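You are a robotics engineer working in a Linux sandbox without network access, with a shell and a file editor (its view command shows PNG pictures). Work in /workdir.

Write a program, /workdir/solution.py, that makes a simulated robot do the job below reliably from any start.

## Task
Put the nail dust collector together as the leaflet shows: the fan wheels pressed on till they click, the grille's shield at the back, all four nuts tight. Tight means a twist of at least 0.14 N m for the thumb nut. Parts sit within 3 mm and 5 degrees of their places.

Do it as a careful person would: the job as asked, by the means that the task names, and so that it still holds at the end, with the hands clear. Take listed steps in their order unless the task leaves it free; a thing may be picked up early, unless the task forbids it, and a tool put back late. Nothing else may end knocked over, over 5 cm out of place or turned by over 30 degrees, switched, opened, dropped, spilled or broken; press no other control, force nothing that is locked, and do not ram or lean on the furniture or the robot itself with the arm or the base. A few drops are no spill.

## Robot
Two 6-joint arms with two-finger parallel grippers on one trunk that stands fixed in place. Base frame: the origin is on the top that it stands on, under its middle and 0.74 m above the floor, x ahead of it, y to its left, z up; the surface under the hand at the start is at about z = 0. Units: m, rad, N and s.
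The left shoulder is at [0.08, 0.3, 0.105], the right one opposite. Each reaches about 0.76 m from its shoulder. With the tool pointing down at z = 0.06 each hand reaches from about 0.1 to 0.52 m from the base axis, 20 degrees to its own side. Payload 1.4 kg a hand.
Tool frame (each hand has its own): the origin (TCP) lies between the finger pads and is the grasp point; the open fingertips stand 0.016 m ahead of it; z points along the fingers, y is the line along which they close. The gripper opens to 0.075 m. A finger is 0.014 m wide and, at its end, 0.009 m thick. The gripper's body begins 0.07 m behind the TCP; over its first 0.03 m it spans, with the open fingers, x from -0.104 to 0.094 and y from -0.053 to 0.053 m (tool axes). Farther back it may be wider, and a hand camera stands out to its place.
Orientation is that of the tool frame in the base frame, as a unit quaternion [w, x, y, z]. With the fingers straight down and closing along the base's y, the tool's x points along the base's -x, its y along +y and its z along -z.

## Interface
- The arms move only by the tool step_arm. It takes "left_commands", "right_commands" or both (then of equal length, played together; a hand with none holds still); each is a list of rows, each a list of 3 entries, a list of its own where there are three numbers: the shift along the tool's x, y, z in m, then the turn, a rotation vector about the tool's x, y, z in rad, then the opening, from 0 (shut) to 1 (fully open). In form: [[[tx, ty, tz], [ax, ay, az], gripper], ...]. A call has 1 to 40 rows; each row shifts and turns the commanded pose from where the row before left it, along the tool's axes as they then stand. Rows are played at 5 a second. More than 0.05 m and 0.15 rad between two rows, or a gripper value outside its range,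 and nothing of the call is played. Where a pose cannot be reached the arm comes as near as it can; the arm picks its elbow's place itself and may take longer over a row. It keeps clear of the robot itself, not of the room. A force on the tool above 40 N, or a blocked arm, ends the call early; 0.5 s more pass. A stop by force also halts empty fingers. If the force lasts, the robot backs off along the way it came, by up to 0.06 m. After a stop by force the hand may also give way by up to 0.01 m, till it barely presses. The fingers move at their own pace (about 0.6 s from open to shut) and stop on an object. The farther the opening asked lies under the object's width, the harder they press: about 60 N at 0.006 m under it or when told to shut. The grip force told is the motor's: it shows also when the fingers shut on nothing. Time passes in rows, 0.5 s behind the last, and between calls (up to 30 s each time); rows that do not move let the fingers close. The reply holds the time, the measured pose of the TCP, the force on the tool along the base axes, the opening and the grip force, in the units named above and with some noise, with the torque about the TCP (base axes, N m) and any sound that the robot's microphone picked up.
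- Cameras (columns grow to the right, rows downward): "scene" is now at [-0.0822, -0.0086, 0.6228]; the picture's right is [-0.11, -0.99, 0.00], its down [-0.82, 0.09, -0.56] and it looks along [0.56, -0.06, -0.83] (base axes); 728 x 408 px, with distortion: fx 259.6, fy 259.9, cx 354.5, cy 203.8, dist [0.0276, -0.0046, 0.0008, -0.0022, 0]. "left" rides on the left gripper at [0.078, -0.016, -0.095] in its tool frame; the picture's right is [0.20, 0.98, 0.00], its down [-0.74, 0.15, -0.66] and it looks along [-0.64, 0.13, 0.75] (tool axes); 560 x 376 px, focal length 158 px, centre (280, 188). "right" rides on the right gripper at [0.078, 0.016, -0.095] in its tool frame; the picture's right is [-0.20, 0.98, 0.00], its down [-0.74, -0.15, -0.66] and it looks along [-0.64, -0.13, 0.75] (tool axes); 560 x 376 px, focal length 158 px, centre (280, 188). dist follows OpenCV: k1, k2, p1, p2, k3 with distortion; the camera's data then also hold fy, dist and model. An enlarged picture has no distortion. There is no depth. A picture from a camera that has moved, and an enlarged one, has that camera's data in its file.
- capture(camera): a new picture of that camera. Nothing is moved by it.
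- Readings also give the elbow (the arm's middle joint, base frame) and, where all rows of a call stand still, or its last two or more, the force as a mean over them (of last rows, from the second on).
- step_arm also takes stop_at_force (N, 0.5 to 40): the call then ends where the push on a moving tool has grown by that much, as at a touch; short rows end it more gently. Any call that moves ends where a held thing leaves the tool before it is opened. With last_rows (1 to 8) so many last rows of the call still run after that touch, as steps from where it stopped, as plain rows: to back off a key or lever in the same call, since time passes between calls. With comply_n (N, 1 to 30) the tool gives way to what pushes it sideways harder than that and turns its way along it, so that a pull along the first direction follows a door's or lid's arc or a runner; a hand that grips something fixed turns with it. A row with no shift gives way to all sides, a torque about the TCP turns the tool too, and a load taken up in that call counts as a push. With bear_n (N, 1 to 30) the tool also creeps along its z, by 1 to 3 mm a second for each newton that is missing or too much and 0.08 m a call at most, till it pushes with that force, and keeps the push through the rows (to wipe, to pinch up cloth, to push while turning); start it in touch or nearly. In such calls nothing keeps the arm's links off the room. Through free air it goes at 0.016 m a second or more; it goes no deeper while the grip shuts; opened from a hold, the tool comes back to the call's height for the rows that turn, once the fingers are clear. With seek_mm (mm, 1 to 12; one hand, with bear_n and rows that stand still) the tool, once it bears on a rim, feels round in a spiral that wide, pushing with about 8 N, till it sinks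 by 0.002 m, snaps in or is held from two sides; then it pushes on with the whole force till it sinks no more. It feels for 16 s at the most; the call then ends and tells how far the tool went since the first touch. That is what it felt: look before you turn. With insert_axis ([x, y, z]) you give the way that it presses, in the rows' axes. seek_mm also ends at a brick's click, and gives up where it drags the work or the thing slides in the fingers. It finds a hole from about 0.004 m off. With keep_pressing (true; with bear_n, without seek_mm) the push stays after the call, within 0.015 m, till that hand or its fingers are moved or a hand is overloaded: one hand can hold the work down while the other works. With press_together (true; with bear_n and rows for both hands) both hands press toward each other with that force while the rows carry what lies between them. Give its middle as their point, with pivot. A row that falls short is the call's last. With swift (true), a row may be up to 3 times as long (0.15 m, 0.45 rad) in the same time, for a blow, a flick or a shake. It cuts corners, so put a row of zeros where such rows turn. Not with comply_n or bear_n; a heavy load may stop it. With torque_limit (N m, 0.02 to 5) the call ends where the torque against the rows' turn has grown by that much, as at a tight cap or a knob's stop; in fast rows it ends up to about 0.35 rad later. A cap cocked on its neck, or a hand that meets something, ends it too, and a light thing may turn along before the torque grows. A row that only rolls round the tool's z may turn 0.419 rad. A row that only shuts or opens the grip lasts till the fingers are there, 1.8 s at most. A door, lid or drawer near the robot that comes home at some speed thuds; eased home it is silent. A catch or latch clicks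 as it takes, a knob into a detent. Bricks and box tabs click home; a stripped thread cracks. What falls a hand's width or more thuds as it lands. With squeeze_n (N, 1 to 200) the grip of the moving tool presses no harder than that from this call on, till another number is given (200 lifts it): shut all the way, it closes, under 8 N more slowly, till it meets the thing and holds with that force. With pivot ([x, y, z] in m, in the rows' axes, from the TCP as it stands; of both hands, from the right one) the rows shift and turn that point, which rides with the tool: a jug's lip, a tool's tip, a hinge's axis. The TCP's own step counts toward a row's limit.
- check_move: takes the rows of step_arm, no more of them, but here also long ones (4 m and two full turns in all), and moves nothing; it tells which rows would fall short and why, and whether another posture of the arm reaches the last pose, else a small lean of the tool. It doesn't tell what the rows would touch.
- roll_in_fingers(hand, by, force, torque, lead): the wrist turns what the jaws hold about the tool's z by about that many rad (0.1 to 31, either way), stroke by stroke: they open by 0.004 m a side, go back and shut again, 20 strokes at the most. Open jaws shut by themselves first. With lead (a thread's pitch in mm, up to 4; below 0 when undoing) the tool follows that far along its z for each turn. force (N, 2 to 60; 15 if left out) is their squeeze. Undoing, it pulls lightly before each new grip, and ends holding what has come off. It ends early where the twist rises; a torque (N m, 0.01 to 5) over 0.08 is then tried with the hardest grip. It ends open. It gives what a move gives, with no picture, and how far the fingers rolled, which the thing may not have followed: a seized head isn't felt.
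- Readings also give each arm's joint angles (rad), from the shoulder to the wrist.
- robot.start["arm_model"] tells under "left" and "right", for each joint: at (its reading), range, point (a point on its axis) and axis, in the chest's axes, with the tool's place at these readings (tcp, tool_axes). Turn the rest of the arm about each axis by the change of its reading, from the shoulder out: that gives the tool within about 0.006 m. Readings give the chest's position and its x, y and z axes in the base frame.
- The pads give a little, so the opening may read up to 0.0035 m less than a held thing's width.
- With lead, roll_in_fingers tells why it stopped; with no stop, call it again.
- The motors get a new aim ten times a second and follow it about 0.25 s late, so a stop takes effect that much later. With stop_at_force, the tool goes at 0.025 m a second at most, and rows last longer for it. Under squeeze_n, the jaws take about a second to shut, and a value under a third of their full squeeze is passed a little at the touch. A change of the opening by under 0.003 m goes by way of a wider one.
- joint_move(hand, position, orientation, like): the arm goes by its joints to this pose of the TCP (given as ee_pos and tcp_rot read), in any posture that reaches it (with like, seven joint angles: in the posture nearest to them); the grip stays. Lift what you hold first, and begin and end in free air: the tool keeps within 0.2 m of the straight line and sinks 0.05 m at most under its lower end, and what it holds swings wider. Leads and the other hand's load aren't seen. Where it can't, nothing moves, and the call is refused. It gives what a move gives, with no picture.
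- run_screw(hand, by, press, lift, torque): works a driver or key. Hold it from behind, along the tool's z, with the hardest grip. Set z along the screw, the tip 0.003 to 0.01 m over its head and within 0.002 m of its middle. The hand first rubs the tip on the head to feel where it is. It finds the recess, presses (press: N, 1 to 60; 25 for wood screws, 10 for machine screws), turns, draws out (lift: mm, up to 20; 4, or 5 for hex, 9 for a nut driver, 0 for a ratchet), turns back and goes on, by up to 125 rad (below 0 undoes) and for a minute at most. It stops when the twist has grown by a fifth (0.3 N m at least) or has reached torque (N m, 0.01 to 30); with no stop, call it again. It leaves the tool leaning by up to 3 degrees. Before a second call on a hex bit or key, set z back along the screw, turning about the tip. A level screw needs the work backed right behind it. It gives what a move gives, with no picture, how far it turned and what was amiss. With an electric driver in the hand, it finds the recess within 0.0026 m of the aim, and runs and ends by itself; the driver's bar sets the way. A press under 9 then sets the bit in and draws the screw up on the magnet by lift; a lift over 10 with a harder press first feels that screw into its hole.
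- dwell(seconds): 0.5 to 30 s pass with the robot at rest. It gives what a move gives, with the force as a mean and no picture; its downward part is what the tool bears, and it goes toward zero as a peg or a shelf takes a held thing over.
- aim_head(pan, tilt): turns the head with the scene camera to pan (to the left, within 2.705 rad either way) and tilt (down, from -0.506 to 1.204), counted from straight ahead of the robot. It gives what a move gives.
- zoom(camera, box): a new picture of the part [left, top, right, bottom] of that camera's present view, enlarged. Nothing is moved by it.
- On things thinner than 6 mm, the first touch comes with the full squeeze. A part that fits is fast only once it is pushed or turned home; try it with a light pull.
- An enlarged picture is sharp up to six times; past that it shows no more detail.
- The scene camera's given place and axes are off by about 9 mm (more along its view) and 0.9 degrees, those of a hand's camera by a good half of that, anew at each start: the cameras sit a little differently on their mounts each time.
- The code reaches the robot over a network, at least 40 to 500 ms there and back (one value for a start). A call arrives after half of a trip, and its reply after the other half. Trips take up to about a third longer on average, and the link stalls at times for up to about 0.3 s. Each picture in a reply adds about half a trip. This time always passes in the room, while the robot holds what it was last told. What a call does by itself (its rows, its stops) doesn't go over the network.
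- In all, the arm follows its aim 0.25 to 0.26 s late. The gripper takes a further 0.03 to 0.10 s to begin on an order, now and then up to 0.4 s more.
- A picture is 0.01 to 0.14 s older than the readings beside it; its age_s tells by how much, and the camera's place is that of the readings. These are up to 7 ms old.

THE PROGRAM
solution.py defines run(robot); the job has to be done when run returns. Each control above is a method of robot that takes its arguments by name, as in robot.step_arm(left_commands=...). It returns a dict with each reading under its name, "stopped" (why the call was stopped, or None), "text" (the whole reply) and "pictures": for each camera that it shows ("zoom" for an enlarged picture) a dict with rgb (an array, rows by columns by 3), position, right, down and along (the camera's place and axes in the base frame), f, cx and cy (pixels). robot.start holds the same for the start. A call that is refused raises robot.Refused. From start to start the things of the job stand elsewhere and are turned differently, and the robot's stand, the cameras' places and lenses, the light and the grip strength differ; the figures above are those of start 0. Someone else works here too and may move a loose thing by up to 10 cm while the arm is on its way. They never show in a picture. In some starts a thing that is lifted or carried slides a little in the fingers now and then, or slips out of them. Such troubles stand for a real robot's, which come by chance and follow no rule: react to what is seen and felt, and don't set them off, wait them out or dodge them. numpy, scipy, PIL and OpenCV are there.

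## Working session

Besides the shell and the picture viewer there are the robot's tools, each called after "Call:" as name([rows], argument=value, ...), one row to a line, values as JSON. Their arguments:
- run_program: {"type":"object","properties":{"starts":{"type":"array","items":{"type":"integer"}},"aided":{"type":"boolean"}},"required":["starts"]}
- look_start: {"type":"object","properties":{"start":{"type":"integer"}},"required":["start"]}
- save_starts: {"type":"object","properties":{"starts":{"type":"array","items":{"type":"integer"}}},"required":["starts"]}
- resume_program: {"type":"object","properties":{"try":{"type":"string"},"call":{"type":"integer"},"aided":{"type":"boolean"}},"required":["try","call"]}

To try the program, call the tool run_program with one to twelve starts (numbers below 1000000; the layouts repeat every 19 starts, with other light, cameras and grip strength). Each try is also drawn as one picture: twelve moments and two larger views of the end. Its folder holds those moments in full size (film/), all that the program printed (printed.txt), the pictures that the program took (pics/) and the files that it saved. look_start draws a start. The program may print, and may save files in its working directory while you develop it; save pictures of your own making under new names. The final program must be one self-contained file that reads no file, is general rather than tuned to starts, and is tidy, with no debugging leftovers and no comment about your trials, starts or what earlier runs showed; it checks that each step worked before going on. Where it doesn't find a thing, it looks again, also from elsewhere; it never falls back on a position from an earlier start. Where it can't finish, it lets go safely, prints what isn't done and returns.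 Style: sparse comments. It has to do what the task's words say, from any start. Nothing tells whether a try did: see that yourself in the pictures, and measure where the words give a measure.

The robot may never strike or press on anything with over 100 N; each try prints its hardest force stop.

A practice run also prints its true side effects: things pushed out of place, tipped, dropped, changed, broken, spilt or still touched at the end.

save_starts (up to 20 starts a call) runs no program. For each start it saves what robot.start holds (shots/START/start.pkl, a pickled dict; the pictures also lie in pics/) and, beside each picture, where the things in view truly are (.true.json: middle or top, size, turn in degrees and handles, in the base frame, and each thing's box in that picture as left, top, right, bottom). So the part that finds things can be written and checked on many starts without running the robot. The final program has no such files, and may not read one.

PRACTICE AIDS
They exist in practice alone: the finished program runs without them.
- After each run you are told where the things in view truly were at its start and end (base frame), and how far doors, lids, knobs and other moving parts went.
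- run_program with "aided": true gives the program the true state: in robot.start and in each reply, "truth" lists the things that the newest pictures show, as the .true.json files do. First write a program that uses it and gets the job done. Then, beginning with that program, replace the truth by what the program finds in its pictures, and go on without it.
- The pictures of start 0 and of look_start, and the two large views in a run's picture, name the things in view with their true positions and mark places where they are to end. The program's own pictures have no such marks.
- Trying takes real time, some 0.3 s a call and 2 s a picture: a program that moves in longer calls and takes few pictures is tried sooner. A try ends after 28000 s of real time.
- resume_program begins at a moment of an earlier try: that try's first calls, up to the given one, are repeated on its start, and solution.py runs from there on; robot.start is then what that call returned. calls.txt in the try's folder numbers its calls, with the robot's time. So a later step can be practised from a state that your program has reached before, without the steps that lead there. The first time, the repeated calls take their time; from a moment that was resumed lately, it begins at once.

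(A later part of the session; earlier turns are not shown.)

```bash
cd /workdir; cat src/s4_arm.py; cat src/s3_view.py; cat dev/dry.py; cat dev/dry.sh; cat dev/ed.py; cat dev/u17.py
```

```text
# ---------------------------------------------------------------- the arm

OPEN = .075
CAMERA = pose([.07785, .01628, -.09543], rot(rotvec(np.array(
    [[-.20294, -.73871, -.64275], [.97919, -.1531, -.13321], [0, -.65641, .75441]]))))
RUN_UP = np.array([.015, -.04, -.035, .035, .03, .03])
STIFFNESS = np.array([80, 80, 80, 10, 10, 10])
FRICTION = np.array([4, 10, 6, 7, 7, 8]) * 1e-3


class Trouble(Exception):
    pass


class Slipped(Trouble):
    pass


def lead(q, force):
    """How far the aim must lead the joints for the tool to exert a force."""
    T, points, axes = chain(q)
    return np.cross(axes, T[:3, 3] - points) @ force / STIFFNESS


class Arm:
    """Joint angles are true ones (reading plus calibrated error), apart from aim, which the motors are given."""

    def __init__(self, robot):
        self.robot = robot
        self.offset, self.mount = np.zeros(6), CAMERA
        self.lag = FRICTION * np.sign(RUN_UP)
        self.opening, self.heard = OPEN, ''
        self.read(robot.start)
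        self.aim = self.reading.copy()

    def read(self, reply):
        self.reply = reply
        self.gap = reply['right_finger_gap']
        self.heard += ' '.join(re.findall(r'heard: (.*)', reply['text']))
        q = np.delete(reply['right_joint angles'], 2)
        T, points, axes = chain(q)
        # The position is given more finely than the angles.
        J = np.cross(axes, T[:3, 3] - points).T
        self.reading = q + J.T @ np.linalg.solve(J @ J.T + .06 * np.eye(3), reply['right_ee_pos'] + STAND - T[:3, 3])
        return reply

    def error(self, q):
        return self.offset + sag(q)

    @property
    def q(self):
        return self.reading + self.error(self.reading)

    @property
    def tool(self):
        return fk(self.q)

    @property
    def target(self):
        return self.aim + self.error(self.aim)

    def rows(self, aims, opening):
        poses = [fk(q) for q in [self.aim, *aims]]
        steps = [untwist(inv(a) @ b) for a, b in zip(poses, poses[1:])]
        return [[s[:3].tolist(), s[3:].tolist(), float(np.clip(opening / OPEN, 0, 1))] for s in steps]

    def refusals(self, path, opening):
        """Asks the controller which postures of a path it would not reach."""
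        rows = self.rows([q - self.error(q) for q in path], opening)
        short = re.search(r'fall short: row ([\d, ]+)', self.robot.check_move(right_commands=rows)['text'])
        return [int(n) - 1 for n in re.findall(r'\d+', short[1])] if short else []

    def allows_path(self, path):
        return not self.refusals(path[::-(len(path) // 39 + 1)][::-1], self.opening)

    def allows(self, q, opening):
        path = [*np.linspace(self.target, above(q, .12), 8)[1:], above(q, .04), q + RUN_UP, q - self.lag]
        return max(self.refusals(path, opening), default=0) < len(path) - 3

    def play(self, aims, **options):
        """One row for each aim, or more where it is far; returns why the motion was stopped, if it was."""
        fine, most = [self.aim], np.array([.04, .138]) * (3 if 'swift' in options else 1)
        for aim in aims:
            step = np.linalg.norm(untwist(inv(fk(fine[-1])) @ fk(aim)).reshape(2, 3), axis=1)
            fine += list(np.linspace(fine[-1], aim, int((step / most).max()) + 2)[1:])
        for first in range(1, len(fine), 40):
            batch = fine[first:first + 40]
            self.read(self.robot.step_arm(right_commands=self.rows(batch, self.opening), **options))
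            self.aim = batch[-1]
            if self.reply['stopped']:
                self.aim = self.reading.copy()
                return self.reply['stopped']

    def fell_short(self):
        """Where the controller cuts a move short, its commanded pose no longer matches the aim."""
        miss = np.linalg.norm(untwist(inv(fk(self.aim)) @ fk(self.reading)).reshape(2, 3), axis=1)
        short = np.abs(self.reading - self.aim).max() > .04 and np.any(miss > [.012, .04])
        if short:
            note('fell short', (self.reading - self.aim) / DEG)
            self.resync()
        return short

    def resync(self):
        """Sets the commanded pose to the measured one."""
        self.aim, self.lag = self.reading.copy(), FRICTION * np.sign(RUN_UP)
        T = fk(self.aim)
        turn = rotvec(T[:3, :3])
        angle = np.linalg.norm(turn)
        try:
            self.read(self.robot.joint_move(
                hand='right', position=(T[:3, 3] - STAND).tolist(), like=np.insert(self.aim, 2, 0).tolist(),
                orientation=np.r_[np.cos(angle / 2), unit(turn) * np.sin(angle / 2)].tolist()))
        except self.robot.Refused:
            self.shift(-.02 * UP, stop_at_force=1)

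    def follow(self, path, pace=.03, **options):
        """Goes through the postures with about pace metres a row."""
        knots = np.array([self.aim] + [q - self.error(q) for q in path])
        fine = np.vstack([knots[:1]] + [np.linspace(a, b, int(np.abs(b - a).max() / .1) + 2)[1:]
                                        for a, b in zip(knots, knots[1:])])
        poses = [fk(q) for q in fine]
        steps = np.array([untwist(inv(a) @ b) for a, b in zip(poses, poses[1:])])
        cost = np.max([np.linalg.norm(steps[:, :3], axis=1) / pace,
                       np.linalg.norm(steps[:, 3:], axis=1) / min(.135, 8 * pace),
                       np.abs(np.diff(fine, axis=0)).max(1) / .2], 0)
        time = np.r_[0, np.cumsum(cost + 1e-6)]
        at = np.linspace(0, time[-1], int(time[-1]) + 2)[1:]
        return self.play(np.array([np.interp(at, time, column) for column in fine.T]).T, **options)

    def shift(self, step, pace=.01, **options):
        """Moves the aim along a straight line, or as nearly so as the joints allow."""
        count = int(np.linalg.norm(step) / .008) + 1
        path = [self.target]
        for _ in range(count):
            path.append(shifted(path[-1], np.asarray(step) / count))
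        return self.follow(path[1:], pace, **options)

    def grip(self, opening, squeeze=200):
        self.opening = opening
        return self.play([self.aim], squeeze_n=squeeze)

    def settle(self, goal, points=((0, 0, 0),), tolerance=.7 * MM, tries=8):
        """Friction stops each joint short of its aim, so it always runs up from the same side and is corrected."""
        want = move(fk(goal), points)
        for attempt in range(tries):
            aim = goal - self.error(goal) - self.lag
            if np.abs(aim + RUN_UP - self.aim).max() > .07:
                self.follow([goal + RUN_UP], .015)
            self.play([aim + RUN_UP * k for k in (.5, 1, 1, 2 / 3, 1 / 3, 0)])
            self.lag = np.clip(self.lag + (self.q - goal) * (.6 if attempt else .9), -.025, .025)
            miss = np.abs((move(self.tool, points) - want) * [1, 1, .5]).max()
            if miss < tolerance * (1 + attempt / 8):
                break
            if attempt == 2 and miss > .004:
                note('resync', round(miss / MM, 1))
                self.resync()
        return miss

    def look(self, points=None, margin=.015):
        """A hand camera picture, enlarged to take in the given points."""
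        camera = self.tool @ self.mount
        box = None
        if points is not None:
            whole = View(self.robot.start['pictures']['right'])
            X = move(inv(camera), points)
            u = whole.project(X)
            rim = (margin * whole.f / np.maximum(X[:, 2:], .03))
            low, high = np.maximum((u - rim).min(0), 0), np.minimum((u + rim).max(0), whole.size)
            half = whole.size / 2 * np.clip(((high - low) / whole.size).max(), 1 / 4.5, 1)
            middle = np.clip((low + high) / 2, half, whole.size - half)
            if half[0] < .42 * whole.size[0]:
                box = np.r_[middle - half, middle + half].tolist()
        if box:
            view = View(self.robot.zoom(camera='right', box=box)['pictures']['zoom'])
        else:
            view = View(self.robot.capture(camera='right')['pictures']['right'])
        view.T = camera
        for side in (-1, 1):
            finger = [(x, side * (self.gap / MM / 2 + y), z)
                      for z, xs, ys in ((18, (-9, 9), (0, 5)), (-20, (-45, 14), (0, 10)), (-66, (-70, 17), (0, 27)))
                      for x in xs for y in ys]
            view.cover(move(inv(self.mount), np.array(finger) * MM))
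        return view


# ---------------------------------------------------------------- pictures and edge fitting

class View:
    def __init__(self, picture):
        rgb = np.asarray(picture['rgb'])
        self.f, self.centre = picture['f'], np.array([picture['cx'], picture['cy']]) - .5
        if picture.get('dist') is not None:
            ideal = np.array([[self.f, 0, self.centre[0]], [0, self.f, self.centre[1]], [0, 0, 1]])
            real = ideal.copy()
            real[1, 1] = picture['fy']
            rgb = cv2.undistort(rgb, real, np.asarray(picture['dist'], float), None, ideal)
        self.rgb = rgb
        self.size = np.array(rgb.shape[1::-1])
        self.log = np.log(cv2.GaussianBlur(rgb.astype(np.float32), (0, 0), .7) + 40)
        U, _, V = np.linalg.svd(np.c_[picture['right'], picture['down'], picture['along']])
        self.T = pose(picture['position'], U @ V)
        self.mask = np.zeros(rgb.shape[:2], np.uint8)

    def project(self, X):
        return X[..., :2] / np.maximum(X[..., 2:], 1e-3) * self.f + self.centre

    def shows(self, u, border=3):
        i = np.rint(np.clip(u, 0, self.size - 1)).astype(int)
        return ((u > border) & (u < self.size - 1 - border)).all(-1) & (self.mask[i[..., 1], i[..., 0]] == 0)

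    def cover(self, X):
        hull = cv2.convexHull(np.clip(self.project(X), -2e4, 2e4).astype(np.int32))
        cv2.fillConvexPoly(self.mask, hull, 1)

    @staticmethod
    def sample(image, u):
        u = u.astype(np.float32)
        return cv2.remap(image, u[..., 0], u[..., 1], cv2.INTER_LINEAR, borderMode=cv2.BORDER_REPLICATE)

    def visible(self, shape, T, others=(), gap=3., most=900):
        """Edge points in sight of a shape at T (camera frame), with their pixels and normals."""
        eye = inv(T)[:3, 3]
        E = shape.outline(eye)
        X = move(T, E[:, :3])
        u = self.project(X)
        along = self.project(X + E[:, 3:6] @ T[:3, :3].T * MM) - u
        normal = unit(along)[:, ::-1] * [-1, 1]
        wall = self.project(X + np.outer(np.minimum(E[:, 6], .02), T[:3, 2])) - u
        ok = (X[:, 2] > .03) & self.shows(u) & ((E[:, 6] == 1) | (np.abs((wall * normal).sum(1)) > 4))
        walk = np.cumsum(np.minimum(np.linalg.norm(np.diff(u, axis=0, prepend=u[:1]), axis=1) / gap, 1))
        ok &= np.diff(np.floor(walk), prepend=0) > 0
        ok &= np.cumsum(ok) % (ok.sum() // most + 1) == 0
        ok[ok] = ~shape.hides(E[ok, :3], eye)
        for other, place in others:
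            ok[ok] = ~other.hides(move(inv(place), X[ok]), inv(place)[:3, 3])
        return E[ok, :3], u[ok], normal[ok]

    def edges(self, u, normal, reach):
        """Offsets and strengths of the three strongest edges along each normal."""
        s = np.arange(-reach - 1, reach + 1.01, .5)
        line = u[:, None] + normal[:, None] * s[:, None]
        along = (normal[:, ::-1] * [-1, 1])[:, None]
        profile = sum(self.sample(self.log, line + along * k) for k in (-1.2, 0, 1.2)) / 3
        slope = np.linalg.norm(profile[:, 2:] - profile[:, :-2], axis=2)
        a, b, c = slope[:, :-2], slope[:, 1:-1], slope[:, 2:]
        peak = np.where((b > a) & (b >= c) & (b > .012) & self.shows(line[:, 2:-2], 1), b, 0)
        offset = s[2:-2] + .25 * (a - c) / np.minimum(a - 2 * b + c, -1e-9)
        best = np.argsort(-peak, 1)[:, :3]
        return np.take_along_axis(offset, best, 1), np.take_along_axis(peak, best, 1)

    def fit(self, shape, T, spread, reaches=(8, 4, 2.5), others=()):
        """Refines T on the picture's edges; spread is its uncertainty in the shape's own axes.

        Returns the pose, the share of the edges that were found and the information gained.
        """
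        guess, prior = T, np.diag(np.asarray(spread, float) ** -2)
        for reach in reaches:
            P, u, normal = self.visible(shape, T, others)
            if len(P) < 12:
                return guess, 0., 0 * prior
            offset, strength = self.edges(u, normal, reach)
            merit = np.minimum(strength / .08, 1) * np.sqrt(strength / np.maximum(strength[:, :1], 1e-9))
            rows = np.arange(len(P))
            for scale in np.geomspace(reach / 1.5, max(reach / 4, .6), 5):
                X = move(T, P)
                miss = ((self.project(X) - u) * normal).sum(1)[:, None] - offset
                vote = merit / (1 + (miss / scale) ** 2) ** 2
                miss, vote = miss[rows, vote.argmax(1)], vote.max(1)
                push = np.c_[normal, -(normal * X[:, :2] / X[:, 2:]).sum(1)] * self.f / X[:, 2:] @ T[:3, :3]
                J = np.c_[push, np.cross(P, push)]
                weighted = J.T * vote / (2 * scale) ** 2
                information = weighted @ J
                T = T @ twist(-np.linalg.solve(information + prior, weighted @ miss + prior @ untwist(inv(guess) @ T)))
        aligned = np.divide(*self.slopes(self.project(move(T, P))[None], normal))[0] > .85
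        found = (np.abs(miss) < 1) & (vote > .05) & aligned
        weakest = np.linalg.eigvals(np.linalg.solve(normal.T @ normal + np.eye(2), normal[found].T @ normal[found]))
        return T, (found.mean() + weakest.real.min()) / 2, information

    @cached_property
    def tints(self):
        r, g, b = np.moveaxis(np.log(cv2.GaussianBlur(self.rgb.astype(np.float32), (0, 0), .6) + 6), 2, 0)
        return np.dstack([r - g, g - b, (r + g + b) / 3])

    @cached_property
    def gradient(self):
        smooth = cv2.GaussianBlur(self.log, (0, 0), 1.2)
        gx, gy = (cv2.Sobel(smooth, cv2.CV_32F, *k) / 8 for k in ((1, 0), (0, 1)))
        return np.dstack([(gx * gx).sum(2), 2 * (gx * gy).sum(2), (gy * gy).sum(2)])

    def slopes(self, u, normal):
        """The squared gradient at each pixel along the normal, and in all."""
        xx, xy, yy = np.moveaxis(self.sample(self.gradient, u), -1, 0)
        a, b = np.moveaxis(normal.astype(np.float32), -1, 0)
        return np.maximum(xx * a * a + xy * a * b + yy * b * b, 0), xx + yy + 1e-9

    def strength(self, u, normal):
        across, total = self.slopes(u, normal)
        return np.minimum(np.sqrt(across) / .03, 1) * (across / (total + 1e-4)) ** 2

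    def search(self, shape, T, span, others=(), count=3):
        """The best matches as (score, pose) when the outline is shifted by up to span pixels."""
        P, _, normal = self.visible(shape, T, others, gap=6, most=500)
        if len(P) < 8:
            return [(0., T)]
        X = move(T, P)
        u = self.project(X)
        pan, tilt = (self.project(X @ rot(a / self.f).T) - u for a in np.eye(3)[:2])
        s = np.arange(-span, span + .1, 1.5)
        score = np.array([self.strength(u + a * pan + s[:, None, None] * tilt, normal).mean(1) for a in s])
        peaks = sorted(np.argwhere(score == cv2.dilate(score, np.ones((3, 3)))), key=lambda p: -score[tuple(p)])
        return [(score[i, j], pose(R=rot(np.array([s[i], s[j], 0]) / self.f)) @ T) for i, j in peaks[:count]]
import os,sys; os.chdir('/workdir'); sys.path.insert(0,'dev')
from st import *
import lib; lib.note=note
from lay import layout
from t21 import top
TABLE=state('runs/038_start10/state144.z').table;STAND[:]=0
def parts(s):
    th=layout(s)
    for f in glob.glob(f'runs/038_start{s}/log.pkl')+[f for f in glob.glob('runs/04*/log.pkl')+glob.glob('runs/039*/log.pkl') if int(f.split('start')[1].split('/')[0])%19==s][:1]:
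        for n,name,k,r in pickle.load(open(f,'rb'))[0][:40]:
            for t in r.get('truth',[]):
                if not any(t['name']==u['name'] and np.abs(np.subtract(t['centre'],u['centre'])).max()<.03 for u in th) and sum(t['name']==u['name'] for u in th)<len(SEATS.get(t['name'].split()[-1],[[0]])[0]): th.append(t)
    return [Thing(t['name'].split()[-1],flat(*t['centre'][:2],t['yaw']*DEG)) for t in th if t['name'].split()[-1] in SHAPES]
class FakeArm:
    gap=opening=OPEN;target=PARK;q=PARK
    def allows(s,q,o): return True
    def error(s,q): return 0*q
class Dry(Job):
    def __init__(s,things):
        s.arm=FakeArm();s.leaflet=[t for t in things if t.kind=='leaflet'][0];pass
        s.things=[t for t in things if t is not s.leaflet];s.case=[t for t in things if t.kind=='case'][0];s.seated={}
        s.fixed=np.maximum(Relief([s.leaflet],None,.006).map,robot_relief(s.arm));s.held=None;s.troubles=0;s.refused=[];s.random=np.random.default_rng(0);s.log=[];s.marks=[]
        s.table=cv2.convexHull(np.vstack([TABLE,[FOOT * [1, -1], (-.05, -.15)]]+[footprint(t.shape,t.T,-.005) for t in s.things]).astype(np.float32))[:,0]
    def travel(s,goal):
        p=plan_travel(s.arm.target,goal,s.hand(),s.others(),s.fixed,lambda p:True)
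        if p is None: raise Trouble('no way')
        s.arm.target=s.arm.q=goal
    def pick(s,t,G):
        s.arm.gap=s.arm.opening=min(width_of(t.kind)+.022,OPEN);q=ik(t.T@G);s.travel(above(q,.045));s.held,s.grip=t,G;s.arm.target=above(q,.03);s.arm.gap=s.arm.opening=width_of(t.kind)
        c=s.room(t,.022).cost(t.T@G)
        if c>2.6: s.log.append(f'{t.kind}@{c:.1f}')
        return True
    def put(s,T):
        s.travel(above(ik(T@s.grip,.03),.025));s.log.append('stow-'+s.held.kind[:3]);s.held.T=T;s.held=None
    def drag(s,t,step):
        room=Room(s.others(t),s.fixed,0)
        for k,step in enumerate((step,step/2,step/4)):
            T=plan_press(t,step,room)
            if T is not None:break
        else: raise Trouble('no press')
        s.arm.gap=s.arm.opening=0;q=ik(T);s.travel(above(q,.035));t.T=pose(step)@t.T;s.arm.target=above(ik(pose(step)@T),.05)
        s.log.append(f'drag-{t.kind[:3]}({np.linalg.norm(step)*100:.0f}{"!"*k} q1={q[0]:.2f} t{np.arccos(-T[2,2])/DEG:.0f})')
    def carry_case(s,place):
        g=ik(place@s.grip,.03)
        if plan_travel(s.arm.target,above(g,.02),s.hand(),s.others(),s.fixed,lambda p:True,.022) is None: raise Trouble('no way case')
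        s.held=None;s.set_case(place);s.arm.target=above(g,.05)
    def calibrate(s,n):pass
    def survey(s,anchored=False):pass
    def search(s,k): raise LookupError
    def preview(s,tool): s.travel(above(ik(tool),.02))
    def insert(s,seat,index):
        t=s.held;cost,place=best_turn(t.kind,s.case.T@seat,s.grip,s.seat_room(t),3)
        if cost>2.2: s.log.append(f'seat-{t.kind}:{cost:.1f}')
        seat=inv(s.case.T)@place;s.travel(above(ik(place@s.grip,.03),max(.088-seat[2,3],.03)));t.seat=seat;t.T=place;s.seated[t.kind,index]=t;s.held=None;t.fast=t.kind not in('wheel','nut')
    def click(s,w):
        G=pose((w.shape.top+TIP)*UP,DOWN);c,T=best_turn('wheel',w.T,G,s.room(w,-width_of('wheel')),5)
        if c>1.3: s.log.append(f'click:{c:.1f}')
    def tighten(s,n):
        k=len(s.free_turns(n))
        if k<22: s.log.append(f'turns:{k}')
def dry(s,seed=None):
    things=parts(s);t0=time.time();tag=''
    if seed is not None:
        r=np.random.default_rng(seed*19+s)
        for _ in range(99):
            t=r.choice([t for t in things if t.kind not in('leaflet',)]);a=r.uniform(0,7);d=r.uniform(.05,.1);T=pose([d*np.cos(a),d*np.sin(a),0])@t.T
            if inside(TABLE,[T[:2,3]]) and reach_of(T)>.1 and np.hypot(*T[:2,3])>.09 and not any(overlap(footprint(t.shape,T,.005),footprint(u.shape,u.T))>0 for u in things if u is not t): t.T=T;tag=f'{t.kind}->{T[:2,3].round(2)}';break
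    j=Dry(things)
    try:
        j.move_case()
        for st in ORDER:
            try: j.step(*st)
            except LookupError: j.log.append('absent-'+st[0])
    except Trouble as e: j.log.append(f'FAIL {e}')
    print(s,seed,tag,*j.log,f'{time.time()-t0:.0f}s',flush=True);return j
if __name__=='__main__':
    for a in sys.argv[1:]:
        s,_,seed=a.partition(':');j=dry(int(s),int(seed) if seed else None)
    if len(sys.argv)==2: sheet([top(j)],1)
export OMP_NUM_THREADS=1 OPENBLAS_NUM_THREADS=1; cd /workdir
a=(); b=(); i=0; for x in "$@"; do if (( i++ % 2 )); then b+=($x); else a+=($x); fi; done
(python3 dev/dry.py ${a[@]} > /tmp/d1 2>&1 &  python3 dev/dry.py ${b[@]} > /tmp/d2 2>&1; wait); cat /tmp/d1 /tmp/d2 | sed 's/ None //'
import glob
def sub(fn,a,b,cnt=1):
    fn=glob.glob(f'/workdir/src/{fn}*.py')[0];s=open(fn).read();assert a in s,(fn,a);open(fn,'w').write(s.replace(a,b,cnt))
def between(fn,a,b,new):
    fn=glob.glob(f'/workdir/src/{fn}*.py')[0];s=open(fn).read();i=s.index(a);j=s.index(b,i+1) if b else len(s);open(fn,'w').write(s[:i]+new+s[j:])
import os,sys,re; os.chdir('/workdir'); sys.path.insert(0,'dev')
from st import *
ims=[]
for a in sys.argv[1:]:
    s,ks,kind=a.split(':');run=glob.glob(f'keep/04[2-9]_start{s}')[-1];ks=[int(k) for k in ks.split(',')]
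    log,views=pickle.load(open(run+'/log.pkl','rb'));n=[v for v in views if v[0]==ks[0]][0][1]
    j=state(max([f for f in glob.glob(run+'/state*.z') if int(f.split('state')[-1][:-2])<=n] or glob.glob(run+'/state*.z')[:1],key=lambda f:int(f.split('state')[-1][:-2])))
    things=[t for t in j.things if t.seat is not None or t is j.case];sights=[]
    for k in ks:
        v,seen,r=replay(run,k);sights.append((v,[(t.shape,inv(v.T)@t.T) for t in things]))
    tr=min(truth(run,ks[-1],kind),key=lambda t:np.linalg.norm(t['centre']-(v.T@seen)[:3,3]))
    near=flat(tr['centre'][0]+.006,tr['centre'][1]-.008,0,max(tr['centre'][2]-.012,0));t0=time.time()
    seats=[j.case.T@pose(np.array(p)*MM) for p in SEATS[kind][0]]
    T,q=find_fallen(sights,kind,near,Relief(things),seats)
    print(a,round(q,2),tr['centre'],tr['foot_top_z'],move(T,[0,0,SHAPES[kind].top/2])*1000,'lean',round(lean_of(T)/DEG),round(time.time()-t0,1),flush=True)
    for v,_ in sights:
        X=move(inv(v.T)@T,[0,0,.008]);c=v.project(X);h=max(.025,SHAPES[kind].half.max()*1.5)*v.f/X[2];k2=140/h
        im=overlay(v,FALLEN[kind],inv(v.T)@T,gamma=.6)
        ims.append(cv2.warpAffine(im,np.array([[k2,0,140-c[0]*k2],[0,k2,140-c[1]*k2]]),(280,280),flags=cv2.INTER_CUBIC));cv2.putText(ims[-1],a,(4,16),0,.5,(255,255,0),1)
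sheet(ims,6)
```

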